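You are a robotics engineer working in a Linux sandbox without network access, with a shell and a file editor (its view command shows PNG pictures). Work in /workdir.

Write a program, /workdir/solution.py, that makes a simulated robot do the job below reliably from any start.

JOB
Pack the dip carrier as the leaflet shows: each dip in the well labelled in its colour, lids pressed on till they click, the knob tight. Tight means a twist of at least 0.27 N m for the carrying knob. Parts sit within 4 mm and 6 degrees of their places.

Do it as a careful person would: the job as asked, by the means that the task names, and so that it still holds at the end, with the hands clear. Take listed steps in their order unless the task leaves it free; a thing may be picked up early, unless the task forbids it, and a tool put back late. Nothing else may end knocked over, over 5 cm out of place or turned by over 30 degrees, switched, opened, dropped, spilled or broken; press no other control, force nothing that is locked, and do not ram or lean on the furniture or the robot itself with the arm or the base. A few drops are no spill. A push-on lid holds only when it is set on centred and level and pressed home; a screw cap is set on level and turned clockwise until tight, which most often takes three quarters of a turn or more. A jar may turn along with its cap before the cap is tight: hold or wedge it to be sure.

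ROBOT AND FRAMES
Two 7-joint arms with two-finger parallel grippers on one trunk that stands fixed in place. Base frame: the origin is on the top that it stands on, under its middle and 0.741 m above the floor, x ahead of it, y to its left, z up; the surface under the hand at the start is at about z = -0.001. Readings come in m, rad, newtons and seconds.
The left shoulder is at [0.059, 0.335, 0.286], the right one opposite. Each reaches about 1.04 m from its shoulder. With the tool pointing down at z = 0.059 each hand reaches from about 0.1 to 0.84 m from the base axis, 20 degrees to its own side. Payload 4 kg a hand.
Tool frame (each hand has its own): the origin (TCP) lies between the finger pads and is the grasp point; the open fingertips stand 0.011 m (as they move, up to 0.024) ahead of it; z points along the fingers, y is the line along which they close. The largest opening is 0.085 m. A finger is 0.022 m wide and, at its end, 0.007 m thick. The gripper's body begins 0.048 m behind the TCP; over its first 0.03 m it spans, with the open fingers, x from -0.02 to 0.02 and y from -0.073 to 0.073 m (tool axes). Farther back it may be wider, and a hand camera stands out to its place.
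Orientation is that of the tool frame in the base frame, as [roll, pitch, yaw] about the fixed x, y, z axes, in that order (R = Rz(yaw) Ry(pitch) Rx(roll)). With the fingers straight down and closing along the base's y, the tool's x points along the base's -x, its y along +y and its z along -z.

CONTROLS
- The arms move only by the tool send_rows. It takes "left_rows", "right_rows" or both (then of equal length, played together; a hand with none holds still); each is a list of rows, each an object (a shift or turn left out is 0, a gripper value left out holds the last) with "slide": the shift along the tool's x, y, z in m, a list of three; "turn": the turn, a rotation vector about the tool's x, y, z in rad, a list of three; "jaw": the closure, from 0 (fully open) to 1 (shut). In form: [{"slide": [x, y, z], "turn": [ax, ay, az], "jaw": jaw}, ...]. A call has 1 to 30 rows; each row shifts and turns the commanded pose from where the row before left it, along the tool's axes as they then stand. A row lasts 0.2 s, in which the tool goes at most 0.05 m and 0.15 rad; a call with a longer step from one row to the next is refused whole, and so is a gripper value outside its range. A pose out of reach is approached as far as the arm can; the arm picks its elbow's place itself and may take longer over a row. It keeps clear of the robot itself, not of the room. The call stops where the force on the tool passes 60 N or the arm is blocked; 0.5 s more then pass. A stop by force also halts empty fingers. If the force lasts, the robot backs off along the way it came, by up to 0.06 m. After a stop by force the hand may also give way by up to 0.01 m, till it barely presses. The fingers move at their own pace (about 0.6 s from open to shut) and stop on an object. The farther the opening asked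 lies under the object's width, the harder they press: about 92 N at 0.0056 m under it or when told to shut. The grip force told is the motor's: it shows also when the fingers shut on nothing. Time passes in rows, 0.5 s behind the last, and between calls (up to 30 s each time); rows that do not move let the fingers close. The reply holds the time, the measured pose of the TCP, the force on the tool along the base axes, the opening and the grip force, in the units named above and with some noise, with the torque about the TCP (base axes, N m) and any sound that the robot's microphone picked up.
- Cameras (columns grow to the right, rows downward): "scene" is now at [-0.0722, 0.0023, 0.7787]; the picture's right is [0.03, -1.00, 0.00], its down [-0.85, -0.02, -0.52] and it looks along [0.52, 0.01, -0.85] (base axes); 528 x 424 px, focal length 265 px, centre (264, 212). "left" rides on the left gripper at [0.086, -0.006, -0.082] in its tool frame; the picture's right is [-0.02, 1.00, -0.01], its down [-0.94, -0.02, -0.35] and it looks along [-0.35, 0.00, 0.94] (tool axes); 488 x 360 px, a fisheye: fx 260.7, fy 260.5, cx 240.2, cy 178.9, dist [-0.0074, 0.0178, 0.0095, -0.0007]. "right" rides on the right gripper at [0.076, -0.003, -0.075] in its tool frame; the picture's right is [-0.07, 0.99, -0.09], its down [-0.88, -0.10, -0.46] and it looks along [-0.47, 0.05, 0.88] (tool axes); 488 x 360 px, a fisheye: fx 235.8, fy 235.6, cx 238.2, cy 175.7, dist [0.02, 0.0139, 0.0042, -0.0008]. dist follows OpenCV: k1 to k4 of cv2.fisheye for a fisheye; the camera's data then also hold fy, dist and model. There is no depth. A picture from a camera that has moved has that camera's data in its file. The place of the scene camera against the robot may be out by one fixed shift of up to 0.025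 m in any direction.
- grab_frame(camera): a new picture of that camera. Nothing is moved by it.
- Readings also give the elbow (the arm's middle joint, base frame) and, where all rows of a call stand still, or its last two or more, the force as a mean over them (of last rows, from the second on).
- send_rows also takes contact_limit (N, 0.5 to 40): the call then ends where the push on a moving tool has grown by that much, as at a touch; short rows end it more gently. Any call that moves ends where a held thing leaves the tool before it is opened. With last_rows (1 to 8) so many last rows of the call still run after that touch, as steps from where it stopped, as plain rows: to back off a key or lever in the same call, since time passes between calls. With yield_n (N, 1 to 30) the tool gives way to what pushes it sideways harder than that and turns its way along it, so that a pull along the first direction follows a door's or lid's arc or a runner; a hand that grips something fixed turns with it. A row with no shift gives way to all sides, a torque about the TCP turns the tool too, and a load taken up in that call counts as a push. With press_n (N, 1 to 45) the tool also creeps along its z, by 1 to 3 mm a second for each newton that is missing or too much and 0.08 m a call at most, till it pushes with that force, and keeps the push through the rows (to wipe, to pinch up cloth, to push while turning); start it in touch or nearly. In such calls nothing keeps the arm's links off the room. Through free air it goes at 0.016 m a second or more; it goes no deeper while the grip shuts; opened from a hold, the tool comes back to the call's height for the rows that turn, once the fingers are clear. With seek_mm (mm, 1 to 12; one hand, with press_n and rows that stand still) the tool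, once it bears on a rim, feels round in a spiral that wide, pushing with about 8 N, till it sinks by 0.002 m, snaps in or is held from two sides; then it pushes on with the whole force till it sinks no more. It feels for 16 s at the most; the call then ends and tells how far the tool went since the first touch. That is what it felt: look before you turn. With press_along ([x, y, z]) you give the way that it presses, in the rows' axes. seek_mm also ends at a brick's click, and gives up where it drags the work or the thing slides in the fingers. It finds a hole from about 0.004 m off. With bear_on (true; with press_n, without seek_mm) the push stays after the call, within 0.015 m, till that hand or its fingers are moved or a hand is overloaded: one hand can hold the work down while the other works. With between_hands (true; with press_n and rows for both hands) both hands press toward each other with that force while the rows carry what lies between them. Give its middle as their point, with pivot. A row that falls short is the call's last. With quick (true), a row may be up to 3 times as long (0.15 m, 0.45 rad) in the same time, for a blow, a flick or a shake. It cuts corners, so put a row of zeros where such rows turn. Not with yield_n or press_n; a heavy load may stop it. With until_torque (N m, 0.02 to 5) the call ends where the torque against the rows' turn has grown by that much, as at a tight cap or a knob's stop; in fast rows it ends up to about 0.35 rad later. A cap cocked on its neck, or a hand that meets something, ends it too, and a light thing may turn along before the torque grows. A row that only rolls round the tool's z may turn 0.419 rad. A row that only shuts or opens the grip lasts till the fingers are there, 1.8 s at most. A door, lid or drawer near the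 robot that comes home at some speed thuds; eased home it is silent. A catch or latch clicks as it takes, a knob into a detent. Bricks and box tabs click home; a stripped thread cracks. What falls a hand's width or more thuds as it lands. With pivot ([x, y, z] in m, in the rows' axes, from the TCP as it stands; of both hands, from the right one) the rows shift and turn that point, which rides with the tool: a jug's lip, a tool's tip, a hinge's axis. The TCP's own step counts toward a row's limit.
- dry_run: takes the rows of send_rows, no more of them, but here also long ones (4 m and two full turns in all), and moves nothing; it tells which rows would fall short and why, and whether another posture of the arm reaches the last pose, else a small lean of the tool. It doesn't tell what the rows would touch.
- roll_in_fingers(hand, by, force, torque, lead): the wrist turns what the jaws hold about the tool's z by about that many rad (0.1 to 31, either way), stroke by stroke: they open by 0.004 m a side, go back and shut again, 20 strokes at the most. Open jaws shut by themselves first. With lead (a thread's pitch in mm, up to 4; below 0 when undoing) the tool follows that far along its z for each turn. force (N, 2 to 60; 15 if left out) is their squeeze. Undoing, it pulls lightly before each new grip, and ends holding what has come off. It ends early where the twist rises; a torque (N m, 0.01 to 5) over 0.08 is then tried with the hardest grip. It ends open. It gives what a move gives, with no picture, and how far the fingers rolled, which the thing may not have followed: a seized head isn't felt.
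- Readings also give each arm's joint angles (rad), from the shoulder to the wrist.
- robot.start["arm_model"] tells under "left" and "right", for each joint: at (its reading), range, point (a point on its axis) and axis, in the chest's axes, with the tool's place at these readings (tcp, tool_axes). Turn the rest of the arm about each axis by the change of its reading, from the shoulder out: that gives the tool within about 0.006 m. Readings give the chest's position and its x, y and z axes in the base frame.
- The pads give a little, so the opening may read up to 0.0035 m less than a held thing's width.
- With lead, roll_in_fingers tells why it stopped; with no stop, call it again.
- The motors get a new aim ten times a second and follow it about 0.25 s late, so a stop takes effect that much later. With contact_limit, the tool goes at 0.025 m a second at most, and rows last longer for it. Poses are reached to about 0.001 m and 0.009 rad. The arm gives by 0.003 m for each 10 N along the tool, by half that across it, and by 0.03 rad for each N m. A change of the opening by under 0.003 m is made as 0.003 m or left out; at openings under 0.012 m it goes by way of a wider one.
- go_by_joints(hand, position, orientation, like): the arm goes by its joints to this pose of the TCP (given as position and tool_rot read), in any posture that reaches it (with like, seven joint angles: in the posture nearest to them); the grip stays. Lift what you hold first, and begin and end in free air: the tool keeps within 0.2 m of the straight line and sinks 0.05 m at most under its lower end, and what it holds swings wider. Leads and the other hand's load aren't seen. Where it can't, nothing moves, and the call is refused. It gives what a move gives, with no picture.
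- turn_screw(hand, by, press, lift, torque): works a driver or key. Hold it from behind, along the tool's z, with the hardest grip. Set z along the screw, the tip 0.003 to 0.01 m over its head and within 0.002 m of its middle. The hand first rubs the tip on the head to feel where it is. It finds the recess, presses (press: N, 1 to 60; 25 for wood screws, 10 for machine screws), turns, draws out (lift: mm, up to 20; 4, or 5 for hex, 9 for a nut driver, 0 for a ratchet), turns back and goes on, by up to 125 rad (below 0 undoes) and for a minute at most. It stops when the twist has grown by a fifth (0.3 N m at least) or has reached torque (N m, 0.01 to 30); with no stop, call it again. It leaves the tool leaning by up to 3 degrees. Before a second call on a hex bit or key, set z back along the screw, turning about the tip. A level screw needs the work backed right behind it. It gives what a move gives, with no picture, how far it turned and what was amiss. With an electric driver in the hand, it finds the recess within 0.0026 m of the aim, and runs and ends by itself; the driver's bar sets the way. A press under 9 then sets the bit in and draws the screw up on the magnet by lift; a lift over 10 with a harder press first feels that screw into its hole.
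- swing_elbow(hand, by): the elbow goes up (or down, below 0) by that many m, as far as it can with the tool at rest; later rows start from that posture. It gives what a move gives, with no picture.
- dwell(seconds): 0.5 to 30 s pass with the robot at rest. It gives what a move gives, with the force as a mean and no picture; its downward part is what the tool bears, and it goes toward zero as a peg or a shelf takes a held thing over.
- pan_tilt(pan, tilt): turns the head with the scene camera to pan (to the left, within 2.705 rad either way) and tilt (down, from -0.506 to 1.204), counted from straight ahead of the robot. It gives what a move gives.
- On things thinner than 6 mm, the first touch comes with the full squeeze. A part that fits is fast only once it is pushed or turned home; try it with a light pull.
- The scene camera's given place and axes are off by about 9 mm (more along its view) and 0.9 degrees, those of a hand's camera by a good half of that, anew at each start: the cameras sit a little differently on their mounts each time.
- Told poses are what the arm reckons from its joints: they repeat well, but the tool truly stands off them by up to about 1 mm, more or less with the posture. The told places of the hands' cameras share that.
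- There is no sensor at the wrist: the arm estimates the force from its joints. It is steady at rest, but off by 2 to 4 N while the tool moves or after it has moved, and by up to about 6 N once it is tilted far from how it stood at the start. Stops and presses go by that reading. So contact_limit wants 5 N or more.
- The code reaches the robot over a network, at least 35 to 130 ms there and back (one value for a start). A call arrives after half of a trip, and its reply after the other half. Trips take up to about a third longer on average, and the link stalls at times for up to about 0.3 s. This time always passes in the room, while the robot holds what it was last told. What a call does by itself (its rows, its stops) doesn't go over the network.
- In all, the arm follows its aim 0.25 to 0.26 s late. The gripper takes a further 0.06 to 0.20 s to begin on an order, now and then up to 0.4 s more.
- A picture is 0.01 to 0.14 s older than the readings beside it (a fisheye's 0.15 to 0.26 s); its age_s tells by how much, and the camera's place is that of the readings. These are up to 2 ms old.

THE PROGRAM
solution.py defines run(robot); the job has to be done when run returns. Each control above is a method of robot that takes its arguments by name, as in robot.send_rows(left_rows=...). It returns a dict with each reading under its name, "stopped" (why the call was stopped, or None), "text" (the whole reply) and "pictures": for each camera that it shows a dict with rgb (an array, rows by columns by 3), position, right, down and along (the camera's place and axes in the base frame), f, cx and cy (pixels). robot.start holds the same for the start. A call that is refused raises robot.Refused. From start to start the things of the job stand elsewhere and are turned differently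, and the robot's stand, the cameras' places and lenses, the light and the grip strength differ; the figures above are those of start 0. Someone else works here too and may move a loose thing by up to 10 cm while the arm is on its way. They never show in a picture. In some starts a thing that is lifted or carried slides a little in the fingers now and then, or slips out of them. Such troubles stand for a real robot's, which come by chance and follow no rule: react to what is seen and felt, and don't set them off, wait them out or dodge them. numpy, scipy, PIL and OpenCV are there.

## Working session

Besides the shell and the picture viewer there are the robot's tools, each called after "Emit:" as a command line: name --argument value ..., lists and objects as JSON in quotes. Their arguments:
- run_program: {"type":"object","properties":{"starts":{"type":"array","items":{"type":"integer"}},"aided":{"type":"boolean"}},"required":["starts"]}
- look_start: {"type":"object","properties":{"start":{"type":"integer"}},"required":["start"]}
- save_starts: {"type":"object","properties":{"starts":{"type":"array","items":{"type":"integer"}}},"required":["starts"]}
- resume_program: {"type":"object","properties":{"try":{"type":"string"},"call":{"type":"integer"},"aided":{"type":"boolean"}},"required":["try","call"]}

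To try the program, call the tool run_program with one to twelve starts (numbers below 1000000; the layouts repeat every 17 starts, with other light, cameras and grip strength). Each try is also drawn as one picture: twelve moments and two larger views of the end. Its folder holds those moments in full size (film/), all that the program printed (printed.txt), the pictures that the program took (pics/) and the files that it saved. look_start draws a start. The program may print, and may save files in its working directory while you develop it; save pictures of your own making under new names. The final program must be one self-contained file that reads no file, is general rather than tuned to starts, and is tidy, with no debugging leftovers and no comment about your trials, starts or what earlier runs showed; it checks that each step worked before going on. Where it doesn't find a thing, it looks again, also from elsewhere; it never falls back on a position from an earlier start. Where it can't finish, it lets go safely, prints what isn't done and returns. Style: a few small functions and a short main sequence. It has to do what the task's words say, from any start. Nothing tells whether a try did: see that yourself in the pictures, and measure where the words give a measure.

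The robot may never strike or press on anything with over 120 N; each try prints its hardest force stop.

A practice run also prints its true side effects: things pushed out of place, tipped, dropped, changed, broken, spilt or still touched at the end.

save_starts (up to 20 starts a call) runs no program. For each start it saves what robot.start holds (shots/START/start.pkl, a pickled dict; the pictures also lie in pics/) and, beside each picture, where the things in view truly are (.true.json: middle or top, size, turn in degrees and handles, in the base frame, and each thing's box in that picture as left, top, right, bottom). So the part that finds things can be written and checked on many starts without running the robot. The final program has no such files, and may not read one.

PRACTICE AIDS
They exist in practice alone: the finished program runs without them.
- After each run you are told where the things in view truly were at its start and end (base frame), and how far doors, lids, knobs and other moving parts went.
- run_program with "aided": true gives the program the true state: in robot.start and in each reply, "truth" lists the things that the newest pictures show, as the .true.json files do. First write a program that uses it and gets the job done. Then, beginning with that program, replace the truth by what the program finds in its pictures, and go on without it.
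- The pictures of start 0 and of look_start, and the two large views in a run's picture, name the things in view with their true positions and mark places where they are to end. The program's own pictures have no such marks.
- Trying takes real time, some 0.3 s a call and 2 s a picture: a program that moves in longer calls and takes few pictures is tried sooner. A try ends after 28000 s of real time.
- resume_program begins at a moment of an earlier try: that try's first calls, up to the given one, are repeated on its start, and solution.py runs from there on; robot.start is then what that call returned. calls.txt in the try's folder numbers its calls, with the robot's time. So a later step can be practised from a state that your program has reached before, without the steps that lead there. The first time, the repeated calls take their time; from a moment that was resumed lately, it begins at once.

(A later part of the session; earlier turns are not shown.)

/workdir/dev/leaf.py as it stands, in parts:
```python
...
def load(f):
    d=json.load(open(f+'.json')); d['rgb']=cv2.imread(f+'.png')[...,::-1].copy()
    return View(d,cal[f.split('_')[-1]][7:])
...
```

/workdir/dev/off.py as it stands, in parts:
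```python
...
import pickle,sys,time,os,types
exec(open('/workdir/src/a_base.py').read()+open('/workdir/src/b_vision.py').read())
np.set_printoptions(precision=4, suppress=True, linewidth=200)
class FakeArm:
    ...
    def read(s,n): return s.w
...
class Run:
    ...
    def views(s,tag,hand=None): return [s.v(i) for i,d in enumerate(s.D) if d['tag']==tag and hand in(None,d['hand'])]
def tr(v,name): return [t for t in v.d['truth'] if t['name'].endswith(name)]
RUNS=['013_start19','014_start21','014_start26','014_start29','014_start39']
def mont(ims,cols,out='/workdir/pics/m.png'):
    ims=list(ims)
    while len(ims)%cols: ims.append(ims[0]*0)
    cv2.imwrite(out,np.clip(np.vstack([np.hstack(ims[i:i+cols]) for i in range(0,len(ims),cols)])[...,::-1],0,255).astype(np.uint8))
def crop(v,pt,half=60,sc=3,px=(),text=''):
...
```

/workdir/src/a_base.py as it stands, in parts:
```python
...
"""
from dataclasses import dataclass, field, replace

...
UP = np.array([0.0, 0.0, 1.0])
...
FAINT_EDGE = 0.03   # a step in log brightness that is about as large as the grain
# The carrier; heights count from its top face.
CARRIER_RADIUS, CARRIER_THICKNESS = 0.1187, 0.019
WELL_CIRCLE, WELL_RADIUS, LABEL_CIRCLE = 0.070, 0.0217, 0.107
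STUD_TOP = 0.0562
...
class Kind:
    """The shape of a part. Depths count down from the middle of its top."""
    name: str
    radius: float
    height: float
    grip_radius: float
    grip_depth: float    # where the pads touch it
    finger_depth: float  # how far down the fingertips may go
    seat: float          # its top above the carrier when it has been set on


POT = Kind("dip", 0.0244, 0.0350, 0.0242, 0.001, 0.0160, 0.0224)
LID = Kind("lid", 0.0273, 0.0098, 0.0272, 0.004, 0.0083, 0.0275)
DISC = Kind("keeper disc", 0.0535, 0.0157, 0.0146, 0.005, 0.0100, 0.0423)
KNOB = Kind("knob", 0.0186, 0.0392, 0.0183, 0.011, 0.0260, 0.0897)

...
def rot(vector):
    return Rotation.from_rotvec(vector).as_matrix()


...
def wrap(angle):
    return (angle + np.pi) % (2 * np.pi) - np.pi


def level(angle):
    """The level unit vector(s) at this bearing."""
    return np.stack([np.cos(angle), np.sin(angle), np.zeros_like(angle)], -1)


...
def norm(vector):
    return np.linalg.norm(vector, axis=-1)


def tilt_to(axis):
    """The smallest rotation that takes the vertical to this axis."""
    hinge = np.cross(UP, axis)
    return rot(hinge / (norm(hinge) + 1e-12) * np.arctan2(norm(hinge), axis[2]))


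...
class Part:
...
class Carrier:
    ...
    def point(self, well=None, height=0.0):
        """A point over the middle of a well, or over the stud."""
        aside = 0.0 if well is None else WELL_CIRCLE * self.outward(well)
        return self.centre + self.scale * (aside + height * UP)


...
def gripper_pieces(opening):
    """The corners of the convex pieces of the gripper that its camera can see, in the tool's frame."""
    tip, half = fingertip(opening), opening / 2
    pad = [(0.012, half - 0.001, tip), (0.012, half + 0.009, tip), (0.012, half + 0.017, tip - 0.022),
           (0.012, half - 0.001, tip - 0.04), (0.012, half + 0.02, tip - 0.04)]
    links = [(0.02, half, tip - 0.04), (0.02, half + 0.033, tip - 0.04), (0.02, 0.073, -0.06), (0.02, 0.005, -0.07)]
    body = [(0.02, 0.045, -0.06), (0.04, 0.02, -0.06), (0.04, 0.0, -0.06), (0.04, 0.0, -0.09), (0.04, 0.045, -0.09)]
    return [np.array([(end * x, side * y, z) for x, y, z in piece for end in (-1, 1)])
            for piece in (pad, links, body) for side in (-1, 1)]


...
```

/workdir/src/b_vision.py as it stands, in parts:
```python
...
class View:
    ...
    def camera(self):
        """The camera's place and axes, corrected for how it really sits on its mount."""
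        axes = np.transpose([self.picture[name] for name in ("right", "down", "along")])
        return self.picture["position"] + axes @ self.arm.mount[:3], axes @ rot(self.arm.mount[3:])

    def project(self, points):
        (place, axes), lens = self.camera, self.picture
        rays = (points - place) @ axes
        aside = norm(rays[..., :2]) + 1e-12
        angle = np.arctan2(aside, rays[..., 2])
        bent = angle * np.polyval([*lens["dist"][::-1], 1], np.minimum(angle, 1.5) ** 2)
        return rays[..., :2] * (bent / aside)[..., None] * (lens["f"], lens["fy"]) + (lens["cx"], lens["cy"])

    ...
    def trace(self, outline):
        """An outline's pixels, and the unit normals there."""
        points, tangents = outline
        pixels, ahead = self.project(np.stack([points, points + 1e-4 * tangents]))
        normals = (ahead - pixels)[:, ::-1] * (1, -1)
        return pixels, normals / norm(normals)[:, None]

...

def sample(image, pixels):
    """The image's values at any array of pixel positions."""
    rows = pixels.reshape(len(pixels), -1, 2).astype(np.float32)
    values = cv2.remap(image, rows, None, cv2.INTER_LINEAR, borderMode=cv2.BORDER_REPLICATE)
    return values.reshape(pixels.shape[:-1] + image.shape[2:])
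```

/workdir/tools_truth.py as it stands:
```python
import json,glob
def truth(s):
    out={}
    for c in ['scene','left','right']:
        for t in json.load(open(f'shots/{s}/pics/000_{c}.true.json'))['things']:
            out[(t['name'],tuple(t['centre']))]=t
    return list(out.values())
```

View /workdir/pics/m.png

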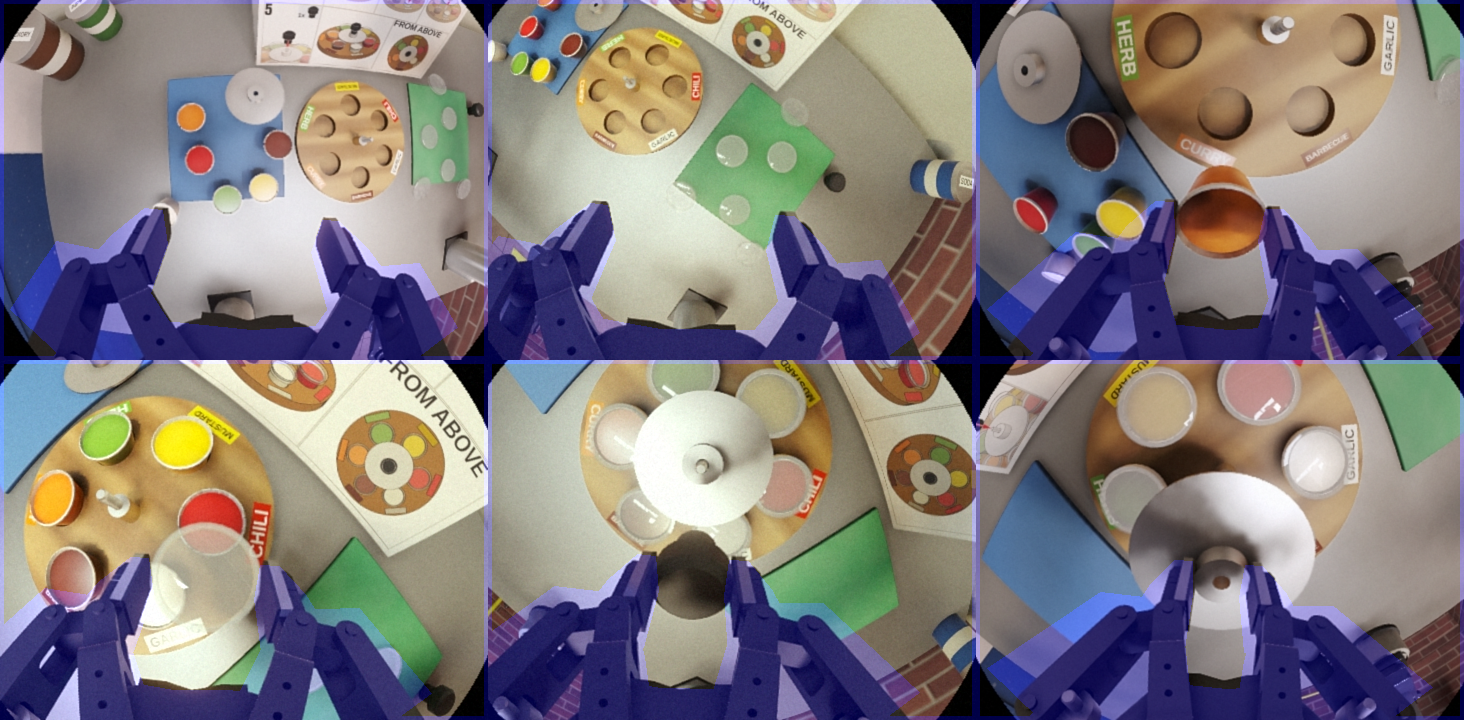

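```bash
cd /workdir && python3 - <<'E'
p=open('/workdir/src/a_base.py').read()
p=p.replace("(0.02, 0.005, -0.07)]","(0.02, 0.012, -0.06)]").replace("body = [(0.02, 0.045, -0.06), (0.04, 0.02, -0.06), (0.04, 0.0, -0.06),","body = [(0.02, 0.045, -0.054), (0.04, 0.02, -0.056), (0.04, 0.0, -0.056),")
open('/workdir/src/a_base.py','w').write(p)
E
cat >> src/b_vision.py <<'E'
def ring(centre, radius, axis=UP, count=48):
    """An outline: points of a circle, and the tangents there."""
    outward = level(np.arange(count) * 2 * np.pi / count) @ tilt_to(axis).T
    return np.array([centre + radius * outward, np.cross(axis, outward)])


def level_grid(middle, half, pitch):
    steps = np.arange(-half, half, pitch)
    return middle + np.stack(np.meshgrid(steps, steps, 0.0), -1)[:, :, 0]


def edge_field(views, grid):
    """The edges on a level grid as doubled angles, so that light-to-dark counts as dark-to-light; and how often it is seen."""
    edges, seen = 0, 0
    for view in views:
        pixels = view.project(grid)
        tone, free = cv2.GaussianBlur(sample(view.tone, pixels), (0, 0), 0.7), sample(view.free, pixels)
        slope = np.gradient(tone, axis=1) + 1j * np.gradient(tone, axis=0)
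        edges = edges + free * (slope ** 2).sum(-1) / ((abs(slope) ** 2).sum(-1) + (FAINT_EDGE / 2) ** 2)
        seen = seen + free
    return edges, seen


def ring_scores(edges, seen, radius):
    """For each cell of an edge field: how well (up to 1) a ring of this radius, in cells, shows round it."""
    steps = np.arange(-int(radius) - 3, int(radius) + 4)
    spokes = steps + 1j * steps[:, None]
    band = np.exp(-(abs(spokes) - radius) ** 2)
    wanted = band * np.exp(2j * np.angle(spokes))
    gather = partial(cv2.filter2D, ddepth=-1, borderType=cv2.BORDER_CONSTANT)
    found = gather(edges.real.copy(), kernel=wanted.real) + gather(edges.imag.copy(), kernel=wanted.imag)
    return found / (gather(seen, kernel=band) + 0.3 * band.sum())


def fit(views, outline, guess, spread, reaches):
    """Adjust numbers, within about their spread, till outline(numbers, view) lies on the edges of all views.

    Returns the numbers, and for each view the share of the outline in sight that has an edge under it.
    """
    numbers, spread = np.array(guess, float), np.array(spread)
    for reach in reaches:
        marks = []
        for view in views:
            pixels, normals = view.trace(outline(numbers, view))
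            shift, weight = view.edges(pixels, normals, reach)
            marks.append((pixels + shift[:, None] * normals, normals * weight[:, None]))
        numbers = adjust(views, outline, marks, numbers, guess, spread, 0.2 + reach / 6)
    return numbers, np.array([view.support(outline(numbers, view)) for view in views])


def adjust(views, outline, marks, numbers, guess, spread, tolerance):
    """Bring an outline onto marks (pixels and weighted normals for each view), heeding little those that lie far off."""
    def misses(change):
        tried = numbers + change * spread
        gaps = np.concatenate([((view.project(outline(tried, view)[0]) - pixels) * normals).sum(1)
                               for view, (pixels, normals) in zip(views, marks)])
        return np.append(gaps / (1 + (gaps / tolerance) ** 2) ** 0.35, (tried - guess) / spread)

    return numbers + spread * least_squares(misses, 0 * numbers, method="lm", ftol=1e-3).x


def spot_carrier(views, middle, half, scales=(0.94, 0.97, 1.0, 1.03, 1.06, 1.09, 1.12)):
    """The best match for a rim round six wells near a place, with its score."""
    pitch = 0.003
    grid = level_grid(middle, half + 0.14, pitch)
    edges, seen = edge_field(views, grid)
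    yaws = np.radians(np.arange(0, 360, 1.5)).reshape(6, -1)
    found = []
    for scale in scales:
        rims, wells = (ring_scores(edges, seen, radius * scale / pitch) for radius in (CARRIER_RADIUS, WELL_RADIUS))
        rows, columns = np.unravel_index(np.argsort(-rims, None)[:200], rims.shape)
        cells = np.stack([columns, rows], 1)[:, None, None] + level(yaws)[..., :2] * WELL_CIRCLE * scale / pitch
        scores = (rims[rows, columns][:, None] + sample(wells, cells).mean(1)) / 2
        place, yaw = np.unravel_index(scores.argmax(), scores.shape)
        found.append((scores.max(), Carrier(grid[rows[place], columns[place]], yaws[0, yaw], scale)))
    return max(found, key=lambda each: each[0])


E
sed -i 's/^from dataclasses import dataclass, field, replace/from dataclasses import dataclass, field, replace\nfrom functools import partial/' src/a_base.py
cat > dev/t1.py <<'E'
import sys; sys.path.insert(0,'/workdir/dev'); sys.path.insert(0,'/workdir')
from off import *
from tools_truth import truth
for s in range(51):
    S=pickle.load(open(f'shots/{s}/start.pkl','rb')); C=[t for t in truth(s)+truth(s%17)+truth(s%17+17) if t['name']=='dip carrier'][0]; o=[]
    for h in ('left','right'):
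        d=dict(S['pictures'][h],p=np.array(S[h+'_position']),R=Rotation.from_euler('xyz',S[h+'_tool_rot']).as_matrix())
        v=FakeArm(h).view(d); t=time.time(); sc,c=spot_carrier([v],np.array([0.38,0,0.015]),0.35)
        o.append('%.2f err %3.0f ds %5.2f dyaw %3.0f vis %.1f'%(sc,1e3*norm(c.centre[:2]-C['centre'][:2]),c.scale-C['size'][0]/.239,(np.degrees(c.yaw)-C['yaw'])%60-30,sample(v.free,v.project(ring(np.r_[C['centre'][:2],.015],.12)[0])).mean()))
    print(s,o,round(time.time()-t,2))
E
python3 dev/t1.py
```

```text
0 ['0.60 err   8 ds  0.02 dyaw   1 vis 1.0', '0.61 err   4 ds  0.02 dyaw   1 vis 1.0'] 0.2
1 ['0.58 err   9 ds  0.01 dyaw   1 vis 1.0', '0.58 err  12 ds  0.01 dyaw   1 vis 0.9'] 0.2
2 ['0.53 err   9 ds -0.00 dyaw   0 vis 0.7', '0.59 err   9 ds -0.00 dyaw   0 vis 0.8'] 0.21
3 ['0.57 err   7 ds -0.02 dyaw   0 vis 0.8', '0.63 err  14 ds -0.02 dyaw   0 vis 1.0'] 0.19
4 ['0.57 err   9 ds  0.02 dyaw   0 vis 0.7', '0.60 err   6 ds -0.01 dyaw   0 vis 1.0'] 0.19
5 ['0.57 err   3 ds -0.03 dyaw   0 vis 1.0', '0.59 err   4 ds  0.00 dyaw   0 vis 1.0'] 0.2
6 ['0.59 err  12 ds  0.03 dyaw  -2 vis 1.0', '0.59 err   2 ds  0.03 dyaw   0 vis 1.0'] 0.22
7 ['0.57 err   2 ds  0.00 dyaw  -0 vis 1.0', '0.61 err   7 ds  0.03 dyaw   1 vis 1.0'] 0.2
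8 ['0.56 err   4 ds  0.02 dyaw  -0 vis 1.0', '0.59 err   4 ds  0.05 dyaw   1 vis 1.0'] 0.2
9 ['0.57 err   5 ds -0.00 dyaw   0 vis 0.9', '0.57 err   2 ds  0.03 dyaw   0 vis 0.8'] 0.19
10 ['0.59 err   6 ds  0.00 dyaw   0 vis 1.0', '0.59 err   9 ds  0.00 dyaw   0 vis 1.0'] 0.19
11 ['0.59 err   5 ds -0.01 dyaw   0 vis 1.0', '0.62 err   4 ds  0.02 dyaw   0 vis 1.0'] 0.2
12 ['0.61 err   1 ds -0.02 dyaw  -0 vis 1.0', '0.62 err   8 ds  0.04 dyaw  -0 vis 1.0'] 0.21
13 ['0.58 err   6 ds  0.01 dyaw   0 vis 1.0', '0.56 err   9 ds  0.01 dyaw   0 vis 0.8'] 0.2
14 ['0.59 err   6 ds -0.00 dyaw  -0 vis 1.0', '0.60 err   4 ds -0.00 dyaw  -0 vis 1.0'] 0.2
15 ['0.58 err   7 ds  0.01 dyaw   0 vis 1.0', '0.59 err   3 ds  0.04 dyaw   0 vis 1.0'] 0.21
16 ['0.33 err   3 ds -0.01 dyaw   1 vis 0.4', '0.59 err   6 ds -0.01 dyaw  -0 vis 0.7'] 0.2
17 ['0.58 err   4 ds  0.02 dyaw  -0 vis 0.9', '0.59 err  11 ds  0.05 dyaw  -0 vis 0.9'] 0.2
18 ['0.57 err  10 ds  0.01 dyaw   1 vis 1.0', '0.56 err   6 ds  0.01 dyaw   1 vis 0.7'] 0.2
19 ['0.56 err   4 ds  0.03 dyaw   0 vis 0.8', '0.56 err   7 ds -0.00 dyaw   0 vis 0.7'] 0.2
20 ['0.55 err  11 ds -0.02 dyaw   0 vis 0.7', '0.55 err   7 ds  0.04 dyaw   0 vis 0.7'] 0.19
21 ['0.61 err   1 ds  0.02 dyaw   0 vis 1.0', '0.59 err   9 ds -0.01 dyaw   0 vis 0.9'] 0.19
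22 ['0.59 err   5 ds  0.03 dyaw   0 vis 1.0', '0.59 err   8 ds -0.03 dyaw   0 vis 1.0'] 0.19
23 ['0.63 err   1 ds -0.00 dyaw   0 vis 1.0', '0.58 err   7 ds  0.03 dyaw   0 vis 1.0'] 0.2
24 ['0.58 err   7 ds  0.00 dyaw  -0 vis 1.0', '0.59 err   3 ds  0.03 dyaw  -0 vis 1.0'] 0.2
25 ['0.49 err  13 ds  0.05 dyaw   1 vis 0.7', '0.59 err   5 ds  0.02 dyaw  -0 vis 1.0'] 0.2
26 ['0.56 err   4 ds  0.03 dyaw   0 vis 1.0', '0.44 err   8 ds -0.00 dyaw   0 vis 0.6'] 0.19
27 ['0.60 err   4 ds  0.03 dyaw   0 vis 1.0', '0.59 err   7 ds  0.00 dyaw   0 vis 0.8'] 0.2
28 ['0.58 err   8 ds -0.04 dyaw  -1 vis 1.0', '0.62 err   4 ds -0.01 dyaw   0 vis 1.0'] 0.2
29 ['0.52 err   2 ds  0.01 dyaw  -0 vis 0.6', '0.63 err   3 ds  0.01 dyaw  -0 vis 1.0'] 0.2
30 ['0.58 err  12 ds  0.01 dyaw   0 vis 1.0', '0.57 err  10 ds -0.02 dyaw   0 vis 0.7'] 0.22
31 ['0.44 err   7 ds -0.00 dyaw  -0 vis 0.6', '0.58 err   6 ds  0.03 dyaw   1 vis 1.0'] 0.2
32 ['0.59 err   3 ds  0.04 dyaw   0 vis 1.0', '0.60 err  10 ds  0.04 dyaw   0 vis 1.0'] 0.19
33 ['0.59 err   3 ds  0.02 dyaw  -0 vis 1.0', '0.58 err   7 ds  0.02 dyaw  -0 vis 0.8'] 0.2
34 ['0.60 err   9 ds  0.05 dyaw  -0 vis 1.0', '0.60 err   5 ds -0.01 dyaw   1 vis 1.0'] 0.2
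35 ['0.59 err   8 ds  0.04 dyaw   1 vis 1.0', '0.61 err   3 ds  0.01 dyaw   1 vis 1.0'] 0.2
36 ['0.54 err   4 ds -0.00 dyaw   0 vis 0.7', '0.39 err   7 ds  0.03 dyaw  -2 vis 0.5'] 0.2
37 ['0.57 err   6 ds  0.04 dyaw   0 vis 1.0', '0.60 err   8 ds  0.01 dyaw   0 vis 0.8'] 0.2
38 ['0.56 err   2 ds  0.02 dyaw   0 vis 0.7', '0.60 err   4 ds  0.02 dyaw   0 vis 0.8'] 0.2
39 ['0.57 err   6 ds -0.03 dyaw   0 vis 0.9', '0.61 err   7 ds  0.00 dyaw   0 vis 1.0'] 0.19
40 ['0.61 err   4 ds -0.00 dyaw   0 vis 0.8', '0.60 err   4 ds  0.03 dyaw   0 vis 1.0'] 0.2
41 ['0.57 err   7 ds  0.03 dyaw  -0 vis 0.8', '0.59 err   2 ds  0.03 dyaw  -0 vis 1.0'] 0.2
42 ['0.60 err   4 ds  0.02 dyaw  -0 vis 1.0', '0.60 err   3 ds  0.05 dyaw   1 vis 1.0'] 0.19
43 ['0.60 err  10 ds  0.03 dyaw   0 vis 1.0', '0.61 err   6 ds  0.03 dyaw   0 vis 1.0'] 0.19
44 ['0.59 err   8 ds  0.03 dyaw   0 vis 1.0', '0.57 err   2 ds  0.00 dyaw   0 vis 0.8'] 0.2
45 ['0.59 err   7 ds  0.02 dyaw   0 vis 1.0', '0.62 err   4 ds -0.01 dyaw   0 vis 1.0'] 0.2
46 ['0.57 err   4 ds  0.01 dyaw  -0 vis 0.7', '0.61 err  10 ds  0.04 dyaw  -0 vis 1.0'] 0.2
47 ['0.60 err   9 ds  0.01 dyaw   0 vis 1.0', '0.61 err  11 ds -0.02 dyaw   0 vis 1.0'] 0.19
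48 ['0.51 err   5 ds -0.00 dyaw   1 vis 0.6', '0.60 err   5 ds -0.00 dyaw   1 vis 0.9'] 0.2
49 ['0.59 err   1 ds  0.04 dyaw   0 vis 1.0', '0.61 err   5 ds  0.04 dyaw   0 vis 1.0'] 0.2
50 ['0.43 err   4 ds  0.02 dyaw  -0 vis 0.5', '0.51 err   5 ds -0.01 dyaw  -0 vis 0.6'] 0.2
```

```bash
cd /workdir && python3 - <<'E'
p=open('/workdir/src/b_vision.py').read()
p=p.replace('''

def sample(image''','''
    def support(self, outline):
        """The share of an outline's free part that has an edge under it."""
        pixels, normals = self.trace(outline)
        return self.edges(pixels, normals, 1)[1].sum() / max(sample(self.free, pixels).sum(), 0.4 * len(pixels))


def sample(image''')
p+='''def carrier_outline(carrier, wells=range(6)):
    rings = [ring(carrier.point(well), WELL_RADIUS * carrier.scale, count=24) for well in wells]
    return np.concatenate([ring(carrier.centre, CARRIER_RADIUS * carrier.scale, count=96), *rings], 1)


def calibrate(views, carrier):
    """Find how a camera sits on its hand, and with it the carrier. Returns None if the views disagree."""
    def outline(numbers, view):
        view.arm.mount = numbers[5:]
        return carrier_outline(Carrier(numbers[:3], *numbers[3:5]))

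    marks = []
    for view in views:
        view.arm.mount = np.zeros(6)
        seen = spot_carrier([view], carrier.centre, 0.0, carrier.scale + np.arange(-4, 5) * 0.025)[1]
        seen.yaw = carrier.yaw + wrap(6 * (seen.yaw - carrier.yaw)) / 6
        marks.append(view.trace(carrier_outline(seen)))
    guess = np.array([*carrier.centre, carrier.yaw, carrier.scale, 0, 0, 0, 0, 0, 0])
    spread = np.array([0.02, 0.02, 0.01, 0.1, 0.05] + [0.005] * 3 + [0.015] * 3)
    numbers, supports = fit(views, outline, adjust(views, outline, marks, guess, guess, spread, 3), spread, (8, 4, 2, 2))
    views[0].arm.mount = numbers[5:]
    print(supports.round(2))
    return Carrier(numbers[:3], *numbers[3:5]) if supports.min() > 0.5 else None


'''
open('/workdir/src/b_vision.py','w').write(p)
E
cat > dev/t2.py <<'E'
import sys; sys.path.insert(0,'/workdir/dev'); sys.path.insert(0,'/workdir')
from off import *
for n in (sys.argv[1:] or RUNS):
    R=Run(n,False); out={}
    for h in ('right','left'):
        V=R.views('cal',h); t=time.time()
        c=spot_carrier([V[0]],np.array([0.38,0,0.015]),0.35)[1]
        c=calibrate(V,c); T=tr(V[-1],'carrier')[0]
        print(n,h,c and (c.centre,round(np.degrees(c.yaw),2),round(c.scale,4)),R.arms[h].mount,'truth',T['centre'][:2],T['foot_top_z'][0]+.019*c.scale,(T['yaw']+30)%60,round(T['size'][0]/.239,3),round(time.time()-t,1),[tr(v,'carrier')[0]['yaw'] for v in (R.v(2),V[0])])
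        out[h]=(R.arms[h].mount,np.r_[c.centre,c.yaw,c.scale])
    pickle.dump(out,open(f'runs/{n}/cal2.pkl','wb'))
E
python3 dev/t2.py
```

```text
[0.11 0.85 0.87 0.85 0.88 0.89 0.89]Traceback (most recent call last):
  File "/workdir/dev/t2.py", line 9, in <module>
    print(n,h,c and (c.centre,round(np.degrees(c.yaw),2),round(c.scale,4)),R.arms[h].mount,'truth',T['centre'][:2],T['foot_top_z'][0]+.019*c.scale,(T['yaw']+30)%60,round(T['size'][0]/.239,3),round(time.time()-t,1),[tr(v,'carrier')[0]['yaw'] for v in (R.v(2),V[0])])
                                                                                                                                           ^^^^^^^
AttributeError: 'NoneType' object has no attribute 'scale'
```

```bash
cd /workdir && sed -i 's/c=calibrate(V,c); T=/c=calibrate(V,c) or calibrate(V[1:],spot_carrier([V[-1]],np.array([0.38,0,0.015]),0.35)[1]); print([(tr(v,"carrier")[0]["centre"][:2],tr(v,"carrier")[0]["yaw"]) for v in V[:2]]); T=/' dev/t2.py && python3 dev/t2.py
```

```text
[0.11 0.85 0.87 0.85 0.88 0.89 0.89]
[0.86 0.87 0.85 0.87 0.89 0.88]
[([0.262, 0.026], -81.0), ([0.195, 0.014], -81.0)]
013_start19 right (array([0.1944, 0.0148, 0.0181]), np.float64(8.89), np.float64(1.0994)) [-0.0046 -0.0021 -0.0039  0.0055  0.0053  0.0002] truth [0.195, 0.014] 0.0178881243005422 9.0 1.092 2.9 [-81.0, -81.0]
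[0.89 0.85 0.89 0.88 0.89 0.83 0.85]
[([0.195, 0.014], -81.0), ([0.195, 0.014], -81.0)]
013_start19 left (array([0.1946, 0.0132, 0.017 ]), np.float64(8.59), np.float64(1.0973)) [-0.0018  0.0027 -0.0007 -0.0045 -0.0048  0.003 ] truth [0.195, 0.014] 0.017848913374858704 9.0 1.092 1.4 [-81.0, -81.0]
[0.83 0.87 0.81 0.87 0.82 0.85 0.87]
[([0.384, 0.032], 103.0), ([0.384, 0.032], 103.0)]
014_start21 right (array([0.3843, 0.0322, 0.0107]), np.float64(13.4), np.float64(1.0496)) [ 0.0026  0.0032 -0.0047  0.0008  0.0024  0.0033] truth [0.384, 0.032] 0.010943261636948321 13.0 1.042 1.3 [103.0, 103.0]
[0.85 0.85 0.86 0.84 0.89 0.87 0.83]
[([0.384, 0.032], 103.0), ([0.384, 0.032], 103.0)]
014_start21 left (array([0.384 , 0.0323, 0.0117]), np.float64(13.34), np.float64(1.0486)) [-0.0029 -0.0035  0.0016 -0.008  -0.0009  0.0085] truth [0.384, 0.032] 0.01092312997346233 13.0 1.042 1.3 [103.0, 103.0]
[0.82 0.85 0.89 0.84 0.88 0.85 0.84]
[([0.398, -0.091], -54.0), ([0.398, -0.091], -54.0)]
014_start26 right (array([ 0.3983, -0.0905,  0.0194]), np.float64(35.94), np.float64(1.0674)) [-0.0044  0.0056 -0.0026 -0.0029  0.0043  0.0062] truth [0.398, -0.091] 0.01928045739583379 36.0 1.063 1.4 [-54.0, -54.0]
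[0.85 0.88 0.87 0.86 0.88 0.78 0.85]
[([0.398, -0.091], -54.0), ([0.398, -0.091], -54.0)]
014_start26 left (array([ 0.3984, -0.0907,  0.0181]), np.float64(35.93), np.float64(1.0674)) [ 0.0023 -0.0008  0.0005 -0.0025 -0.001   0.0013] truth [0.398, -0.091] 0.019280967014700192 36.0 1.063 1.4 [-54.0, -54.0]
[0.85 0.88 0.86 0.9  0.86 0.87 0.87]
[([0.394, 0.228], -4.0), ([0.394, 0.228], -4.0)]
014_start29 right (array([0.3934, 0.2285, 0.0182]), np.float64(25.65), np.float64(1.0515)) [-0.0019  0.0043 -0.0019 -0.0038  0.0107 -0.0063] truth [0.394, 0.228] 0.01797826447013831 26.0 1.046 1.3 [-4.0, -4.0]
[0.88 0.87 0.89 0.86 0.85 0.85 0.88]
[([0.394, 0.228], -4.0), ([0.394, 0.228], -4.0)]
014_start29 left (array([0.3941, 0.2278, 0.0179]), np.float64(25.62), np.float64(1.0514)) [ 0.003   0.003   0.0009  0.0053 -0.0094 -0.0025] truth [0.394, 0.228] 0.017975785933626615 26.0 1.046 1.4 [-4.0, -4.0]
[0.88 0.87 0.85 0.86 0.86 0.89 0.9 ]
[([0.415, 0.02], -89.0), ([0.415, 0.02], -89.0)]
014_start39 right (array([0.4155, 0.0196, 0.0126]), np.float64(1.12), np.float64(1.0963)) [-0.0013  0.0048 -0.0004 -0.0057  0.0049  0.0044] truth [0.415, 0.02] 0.012829097484315332 1.0 1.088 1.4 [-89.0, -89.0]
[0.87 0.86 0.92 0.85 0.89 0.85 0.83]
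[([0.415, 0.02], -89.0), ([0.415, 0.02], -89.0)]
014_start39 left (array([0.4155, 0.0197, 0.0137]), np.float64(1.06), np.float64(1.0959)) [-0.0012  0.0037 -0.0083 -0.0073 -0.0052  0.0047] truth [0.415, 0.02] 0.012823023220182177 1.0 1.088 1.3 [-89.0, -89.0]
```

```bash
cd /workdir && python3 - <<'E'
import sys; sys.path.insert(0,'/workdir/dev')
from off import *
for n in RUNS[1:]:
    R=Run(n)
    for h in R.arms:
        V=R.views('cal',h); m,c=R.cal[h]
        def outline(x,v):
            v.arm.mount=x[5:11]
            return np.concatenate([ring(x[:3],0.1195*x[4],count=96)]+[ring(x[:3]+x[11]*x[4]*level(x[3]+k*np.pi/3),x[12]*x[4],count=24) for k in range(6)],1)
        x,s=fit(V,outline,np.r_[c[:4],c[4]/1.006,m,0.0704,0.0218],[.02,.02,.01,.1,.05]+[.005]*3+[.015]*3+[.002]*2,(2,2,2))
        print(n,h,x[[2,4,11,12]],s.mean())
ims=[]
for n,ids in (('014_start39',(26,28,68,70)),('014_start29',None),('014_start26',None)):
    R=Run(n)
    for tag,name in (('hover dip',' dip'),('hover lid','dip lid'),('close keeper disc','disc'),('hover knob','knob')):
        v=R.views(tag)[0 if n!='014_start26' else -1]; t=min(tr(v,name),key=lambda t:norm((t['centre']-v.d['p'])[:2]))
        ims.append(crop(v,t['centre'],90,2) if name=='disc' else crop(v,t['centre'],60,3))
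mont(ims,4)
E
```

```text
014_start21 left [0.0117 1.0419 0.0705 0.0217] 0.8564134
014_start21 right [0.0108 1.0434 0.0704 0.0215] 0.8499255
014_start26 left [0.0182 1.0601 0.0705 0.0217] 0.8550798
014_start26 right [0.0195 1.0601 0.0705 0.0218] 0.85548306
014_start29 left [0.0181 1.0446 0.0705 0.0216] 0.8682083
014_start29 right [0.0183 1.0443 0.0705 0.0217] 0.871776
014_start39 left [0.0138 1.0888 0.0705 0.0216] 0.8719937
014_start39 right [0.0128 1.0888 0.0706 0.0217] 0.87395823
```

View /workdir/pics/m.png

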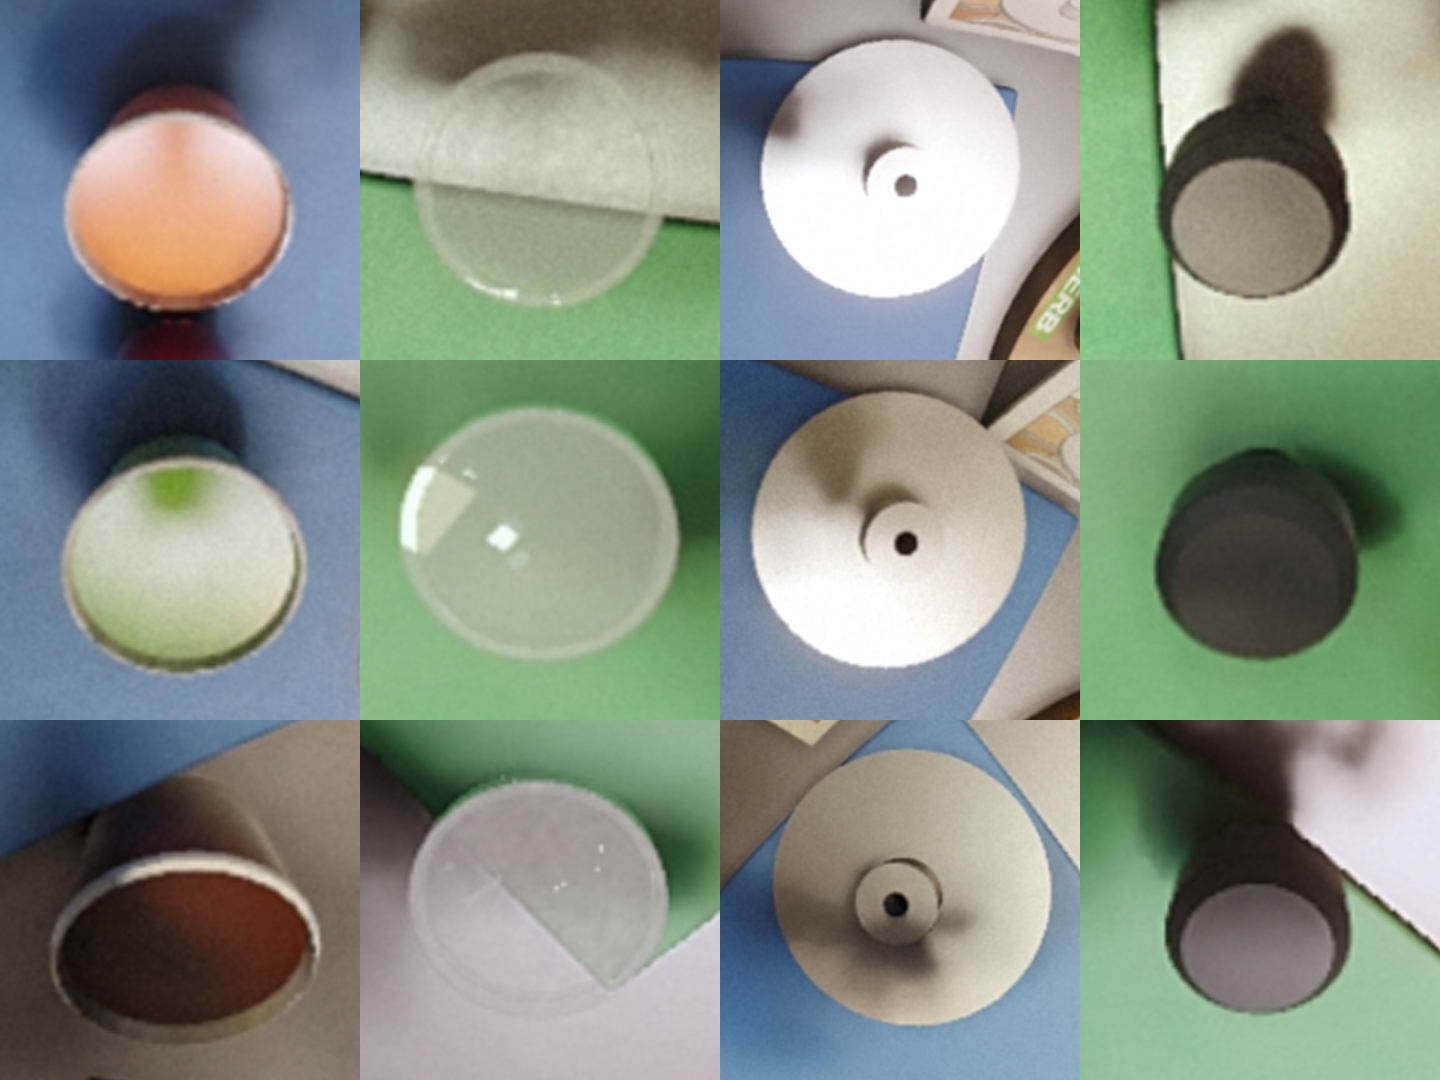

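```bash
cd /workdir && python3 - <<'E'
p=open('/workdir/src/a_base.py').read()
p=p.replace("0.1187, 0.019","0.1195, 0.019").replace("= 0.070, 0.0217, 0.107","= 0.0705, 0.0217, 0.1075")
p=p.replace("""when it has been set on
""","""when it has been set on
    contours: tuple      # each is the envelope of some rings (radius, depth); inner edges have negative radii
""")
p=p.replace("0.0160, 0.0224)","0.0160, 0.0224, (\n    [(0.0244, 0.0005), (0.0244, 0.002)], [(0.0244, 0.0005), (0.0244, 0.002), (0.018, 0.035)], [(-0.0228, 0), (-0.0222, 0.004)]))")
p=p.replace("0.0083, 0.0275)","0.0083, 0.0275, (\n    [(0.0273, 0.001), (0.0273, 0.0098)],))")
p=p.replace("0.0100, 0.0423)","0.0100, 0.0423, (\n    [(0.0535, 0.0117), (0.0535, 0.0157)], [(0.0147, 0)], [(0.0035, 0)]))")
p=p.replace("0.0260, 0.0897)","0.0260, 0.0897, (\n    [(0.0186, 0.004), (0.016, 0), (0.0186, 0.02), (0.0115, 0.039)], [(0.016, 0)]))")
open('/workdir/src/a_base.py','w').write(p)
p=open('/workdir/src/b_vision.py').read()
p=p.replace("    print(supports.round(2))\n","")
p+='''def part_outline(part, view):
    """A part's contours as a view shows them."""
    outward, tangents = ring(0, 1, part.axis)
    eye = view.camera[0] - part.top
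    contours = []
    for contour in part.kind.contours:
        radii, depths = np.transpose(contour) * part.scale
        seen = np.argmax((radii - (outward @ eye)[:, None]) / (eye @ part.axis + depths), 1)
        contours.append([part.top + radii[seen, None] * outward - depths[seen, None] * part.axis, tangents])
    return np.concatenate(contours, 1)


def fit_part(views, part, shift=(0.005, 0.005, 0.005), tilt=0.2, reaches=(6, 4, 2, 1.5)):
    """A part moved and tilted onto its edges, and each view's support for it."""
    def moved(numbers):
        return replace(part, top=part.top + numbers[:3], axis=rot([*numbers[3:], 0]) @ part.axis)

    numbers, supports = fit(views, lambda tried, view: part_outline(moved(tried), view), np.zeros(5), (*shift, tilt, tilt), reaches)
    return moved(numbers), supports


'''
open('/workdir/src/b_vision.py','w').write(p)
E
python3 dev/t2.py >/dev/null
cat >> dev/off.py <<'E'
KINDS={POT:' dip',LID:'dip lid',DISC:'disc',KNOB:'knob'} if 0 else [(POT,' dip'),(LID,'dip lid'),(DISC,'disc'),(KNOB,'knob')]
def picks(R,kind):
    name=[n for k,n in KINDS if k is kind][0]
    for i,d in enumerate(R.D):
        if d['tag']=='hover '+kind.name:
            V=[R.v(j) for j in (i-2,i-1,i)]; t=min(tr(V[-1],name),key=lambda t:norm(t['centre']-d['p']))
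            yield V,t
E
cat > dev/t3.py <<'E'
import sys; sys.path.insert(0,'/workdir/dev')
from off import *
maps=[]
for kind,_ in KINDS:
    acc={}; 
    rs=np.arange(0.0,kind.radius+0.004,0.0002); ds=np.arange(-0.004,kind.height+0.005,0.0002)
    for n in RUNS:
        R=Run(n)
        for V,t in picks(R,kind):
            p=Part(kind,R.scale,np.array(t['centre'])+UP*kind.height*R.scale/2); t0=time.time()
            q,s=fit_part(V,p)
            c=q.top-q.axis*kind.height*R.scale/2
            print(n,kind.name,V[-1].i,((c-t['centre'])*1e3).round(1),'tilt %.1f/%d'%(np.degrees(np.arccos(q.axis[2])),t['tilt']),s.round(2),round(time.time()-t0,2))
E
python3 dev/t3.py
```

```text
013_start19 dip 28 [ 1.8 -0.2 -3.1] tilt 1.2/0 [0.67 0.84 0.81] 0.09
013_start19 dip 35 [-0.3 -0.4 -1.2] tilt 1.2/0 [0.87 0.87 0.76] 0.07
013_start19 dip 42 [ 0.8 -0.  -1.1] tilt 0.8/0 [0.77 0.77 0.78] 0.06
013_start19 dip 49 [ 0.9 -1.3 -0.9] tilt 0.5/0 [0.86 0.78 0.75] 0.09
013_start19 dip 56 [ 0.4  0.2 -1. ] tilt 0.5/0 [0.86 0.82 0.73] 0.07
013_start19 dip 63 [ 0.3 -1.1 -0.8] tilt 0.1/0 [0.88 0.82 0.73] 0.08
014_start21 dip 28 [-0.5 -0.1  1.7] tilt 0.3/0 [0.73 0.81 0.83] 0.09
014_start21 dip 32 [-1.6  1.1 -2.8] tilt 2.8/0 [0.54 0.5  0.32] 0.08
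014_start21 dip 39 [-0.3  0.5 -0.2] tilt 2.3/0 [0.7  0.86 0.73] 0.07
014_start21 dip 43 [-1.5 -0.7 -2.8] tilt 3.0/0 [0.48 0.55 0.34] 0.09
014_start21 dip 50 [-0.  -0.5 -0.9] tilt 1.3/0 [0.69 0.79 0.63] 0.07
014_start21 dip 54 [-1.6 -2.  -7. ] tilt 4.0/0 [0.48 0.4  0.32] 0.12
014_start21 dip 60 [-2.  -2.7 -4.3] tilt 17.6/0 [0.38 0.63 0.42] 0.14
014_start21 dip 66 [ 0.4 -0.2  0.2] tilt 0.4/0 [0.69 0.85 0.71] 0.06
014_start21 dip 73 [ 0.   1.3 -0.9] tilt 4.0/19 [0.43 0.49 0.42] 0.1
014_start21 dip 80 [-0.2 -0.4  0.8] tilt 0.7/0 [0.77 0.64 0.76] 0.07
014_start26 dip 28 [ 0.5  1.  -0.2] tilt 0.9/0 [0.72 0.81 0.84] 0.07
014_start26 dip 35 [-0.   0.2  0. ] tilt 0.2/0 [0.82 0.92 0.88] 0.08
014_start26 dip 42 [-0.1  1.3 -1.8] tilt 1.5/0 [0.84 0.76 0.79] 0.07
014_start26 dip 49 [ 0.2  0.6 -1.4] tilt 1.7/0 [0.87 0.75 0.75] 0.07
014_start26 dip 56 [ 0.7  0.7 -1.1] tilt 0.8/0 [0.92 0.9  0.87] 0.08
014_start26 dip 63 [ 0.3 -0.5  0.6] tilt 0.2/0 [0.87 0.86 0.78] 0.06
014_start29 dip 28 [1.1 0.9 0.1] tilt 1.9/0 [0.84 0.84 0.66] 0.07
014_start29 dip 35 [ 1.1 -0.3 -0.4] tilt 2.5/0 [0.78 0.69 0.6 ] 0.09
014_start29 dip 42 [ 0.5  0.3 -1.3] tilt 0.6/0 [0.77 0.77 0.63] 0.08
014_start29 dip 49 [0.2 0.4 0.2] tilt 2.2/0 [0.8  0.72 0.68] 0.06
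014_start29 dip 56 [ 0.3  0.5 -0.8] tilt 0.8/0 [0.74 0.79 0.66] 0.07
014_start29 dip 63 [-0.   0.6 -0.8] tilt 2.5/0 [0.72 0.81 0.62] 0.07
014_start39 dip 28 [0.2 0.3 2.6] tilt 0.6/0 [0.86 0.88 0.71] 0.08
014_start39 dip 35 [-0.3 -0.2  2.6] tilt 1.1/0 [0.74 0.76 0.7 ] 0.1
014_start39 dip 42 [0.2 1.6 0.9] tilt 5.1/0 [0.69 0.88 0.59] 0.08
014_start39 dip 49 [ 1.3 -0.1  1.2] tilt 1.4/0 [0.64 0.79 0.76] 0.06
014_start39 dip 56 [0.8 0.3 0.7] tilt 15.1/18 [0.67 0.62 0.58] 0.11
014_start39 dip 63 [0.4 0.1 0.3] tilt 2.3/0 [0.78 0.8  0.62] 0.08
013_start19 lid 70 [ 0.2  1.1 -1.2] tilt 1.4/0 [0.72 0.62 0.79] 0.08
013_start19 lid 77 [-0.1 -0.1 -1.3] tilt 2.9/0 [0.78 0.69 0.82] 0.06
013_start19 lid 84 [ 0.5 -0.3 -0.2] tilt 0.2/0 [0.66 0.74 0.67] 0.06
013_start19 lid 88 [-0.1  0.1 -0. ] tilt 0.4/0 [0.7  0.77 0.63] 0.05
013_start19 lid 95 [-2.2  0.1 -2.2] tilt 6.9/0 [0.93 0.89 0.7 ] 0.06
013_start19 lid 103 [-0.1  0.  -1.6] tilt 2.6/0 [0.83 0.75 0.83] 0.06
013_start19 lid 113 [-0.5  0.6 -0.3] tilt 8.6/0 [0.95 0.86 0.72] 0.06
013_start19 lid 120 [0.9 0.2 0.3] tilt 12.3/13 [0.73 0.79 0.8 ] 0.05
014_start21 lid 87 [-0.6 -0.4 -1.2] tilt 3.4/0 [0.9  0.86 0.65] 0.07
014_start21 lid 94 [ 0.2  0.7 -1.8] tilt 12.5/12 [0.62 0.56 0.55] 0.06
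014_start21 lid 101 [-0.7 -0.6  0. ] tilt 8.5/0 [0.93 0.84 0.9 ] 0.05
014_start21 lid 108 [-0.7 -0.3  0.2] tilt 8.2/0 [0.95 0.87 0.88] 0.05
014_start21 lid 116 [-0.3 -0.2 -0.5] tilt 9.6/0 [0.74 0.68 0.59] 0.05
014_start21 lid 122 [-0.3 -0.6  0.7] tilt 9.3/0 [0.57 0.56 0.48] 0.06
014_start21 lid 131 [-0.3 -0.3 -0.5] tilt 0.9/0 [0.96 0.69 0.85] 0.04
014_start26 lid 70 [-0.1  0.4  0.4] tilt 4.1/0 [0.84 0.83 0.85] 0.05
014_start26 lid 77 [-0.5  0.8  1. ] tilt 9.4/0 [0.78 0.95 0.73] 0.04
014_start26 lid 84 [-0.7  0.2  1. ] tilt 9.1/0 [0.79 0.92 0.67] 0.07
014_start26 lid 91 [-1.   0.3  0.8] tilt 9.3/0 [0.81 0.95 0.78] 0.05
014_start26 lid 98 [-0.3  0.6  0.4] tilt 8.4/0 [0.63 0.91 0.59] 0.07
014_start26 lid 105 [-0.4  0.4  1.5] tilt 9.4/0 [0.61 0.84 0.64] 0.08
014_start26 lid 112 [-1.1  0.8  1.2] tilt 9.2/0 [0.67 0.95 0.67] 0.06
014_start29 lid 70 [-0.3 -0.1  0.7] tilt 9.5/0 [0.91 0.73 0.89] 0.05
014_start29 lid 77 [-0.9 -0.   0.4] tilt 9.0/0 [0.93 0.63 0.92] 0.06
014_start29 lid 84 [-1.2  0.6  1.9] tilt 9.7/0 [0.8  0.62 0.68] 0.06
014_start29 lid 91 [-0.5  0.5  1.9] tilt 10.6/0 [0.78 0.62 0.66] 0.06
014_start29 lid 98 [ 0.2 -0.7 -0.4] tilt 8.2/0 [0.89 0.62 0.59] 0.09
014_start29 lid 105 [-0.7  0.6  2.4] tilt 10.5/0 [0.8  0.56 0.67] 0.07
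014_start39 lid 70 [ 0.1 -0.3 -0.7] tilt 15.0/15 [0.74 0.53 0.65] 0.06
014_start39 lid 77 [-0.5  0.3 -0.6] tilt 8.6/0 [0.89 0.91 0.89] 0.04
014_start39 lid 84 [-0.9 -0.4 -0.8] tilt 8.5/0 [0.9  0.77 0.9 ] 0.05
014_start39 lid 91 [ 0.   0.1 -0.5] tilt 13.5/15 [0.62 0.44 0.61] 0.05
014_start39 lid 98 [-0.   0.2 -0.2] tilt 10.9/0 [0.9  0.63 0.69] 0.06
014_start39 lid 105 [ 0.  -0.  -0.9] tilt 9.8/10 [0.45 0.48 0.52] 0.05
013_start19 keeper disc 127 [ 0.6 -0.8 -1. ] tilt 0.3/0 [0.8  0.71 0.83] 0.06
014_start21 keeper disc 139 [-0.2 -0.5  0.2] tilt 0.4/0 [0.7  0.79 0.67] 0.06
014_start26 keeper disc 119 [ 0.3  0.2 -1. ] tilt 0.3/0 [0.72 0.87 0.76] 0.06
014_start26 keeper disc 123 [-0.1  0.1 -1.5] tilt 0.3/0 [0.58 0.91 0.69] 0.05
014_start29 keeper disc 112 [ 0.1 -0.1  0.2] tilt 0.3/0 [0.82 0.8  0.82] 0.05
014_start39 keeper disc 112 [0.3 0.3 1. ] tilt 0.4/0 [0.73 0.88 0.89] 0.05
013_start19 knob 134 [ 0.3 -0.4 -0.3] tilt 4.5/0 [0.62 0.67 0.59] 0.07
014_start21 knob 146 [-0.5 -0.4 -0.6] tilt 2.8/0 [0.67 0.67 0.74] 0.06
014_start26 knob 130 [-0.7  0.  -1.3] tilt 4.0/0 [0.71 0.65 0.7 ] 0.07
014_start29 knob 119 [ 0.1  1.7 -0.1] tilt 6.0/0 [0.61 0.69 0.63] 0.08
014_start39 knob 119 [ 0.4  0.9 -0.3] tilt 6.0/0 [0.56 0.59 0.63] 0.07
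```

```bash
cd /workdir && cat > dev/t4.py <<'E'
import sys; sys.path.insert(0,'/workdir/dev')
from off import *
import matplotlib; matplotlib.use('Agg'); import matplotlib.pyplot as plt
fig,ax=plt.subplots(1,3,figsize=(18,11))
for A,(kind,lo,hi) in zip(ax,((POT,.017,.034),(LID,.020,.034),(KNOB,.012,.032))):
    r0=np.arange(lo,hi,0.0001); ts=np.arange(-1.1,1.3,0.05); H=np.zeros((len(ts),len(r0))); N=np.zeros(len(ts))
    for n in RUNS:
        R=Run(n)
        for V,t in picks(R,kind):
            if t['tilt'] or (n[-2:]=='21' and V[-1].i in(32,43,54,60)): continue
            # same board height for all parts: take z from the carrier as this arm sees it
            top=np.array(t['centre'])+UP*kind.height*R.scale/2; C=[tr(v,'carrier')[0] for v in R.views('cal',V[0].arm.side)][-1]
            top+=R.cal[V[0].arm.side][1][:3]-np.r_[C['centre'][:2],C['foot_top_z'][0]+.019*R.scale]
            for v in V:
                o=ring(0,1,count=192)[0]; eye=v.camera[0]-top
                P=top+r0[None,:,None]*R.scale*o[:,None]; px=v.project(P); S=cv2.remap(v.tone,px.astype(np.float32),None,cv2.INTER_CUBIC); S=cv2.blur(S,(1,5))
                G=norm(np.gradient(S,axis=1)); G/=G.max(1,keepdims=True)+0.003
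                tt=(kind.radius*R.scale-o@eye)/eye[2]; ok=sample(v.free,px).min(1)>0
                b=np.round((tt-ts[0])/0.05).astype(int); ok&=(b>=0)&(b<len(ts))
                np.add.at(H,b[ok],G[ok]); np.add.at(N,b[ok],1)
    A.imshow((H/(N[:,None]+1)).T,origin='lower',aspect='auto',extent=(ts[0]-.025,ts[-1]+.025,lo*1e3,hi*1e3)); A.set_title(kind.name); A.set_yticks(np.arange(lo*1e3,hi*1e3)); A.grid(alpha=.25)
plt.tight_layout(); plt.savefig('pics/m.png',dpi=80)
E
python3 dev/t4.py
```

```text
Traceback (most recent call last):
  File "/workdir/dev/t4.py", line 3, in <module>
    import matplotlib; matplotlib.use('Agg'); import matplotlib.pyplot as plt
    ^^^^^^^^^^^^^^^^^
ModuleNotFoundError: No module named 'matplotlib'
```

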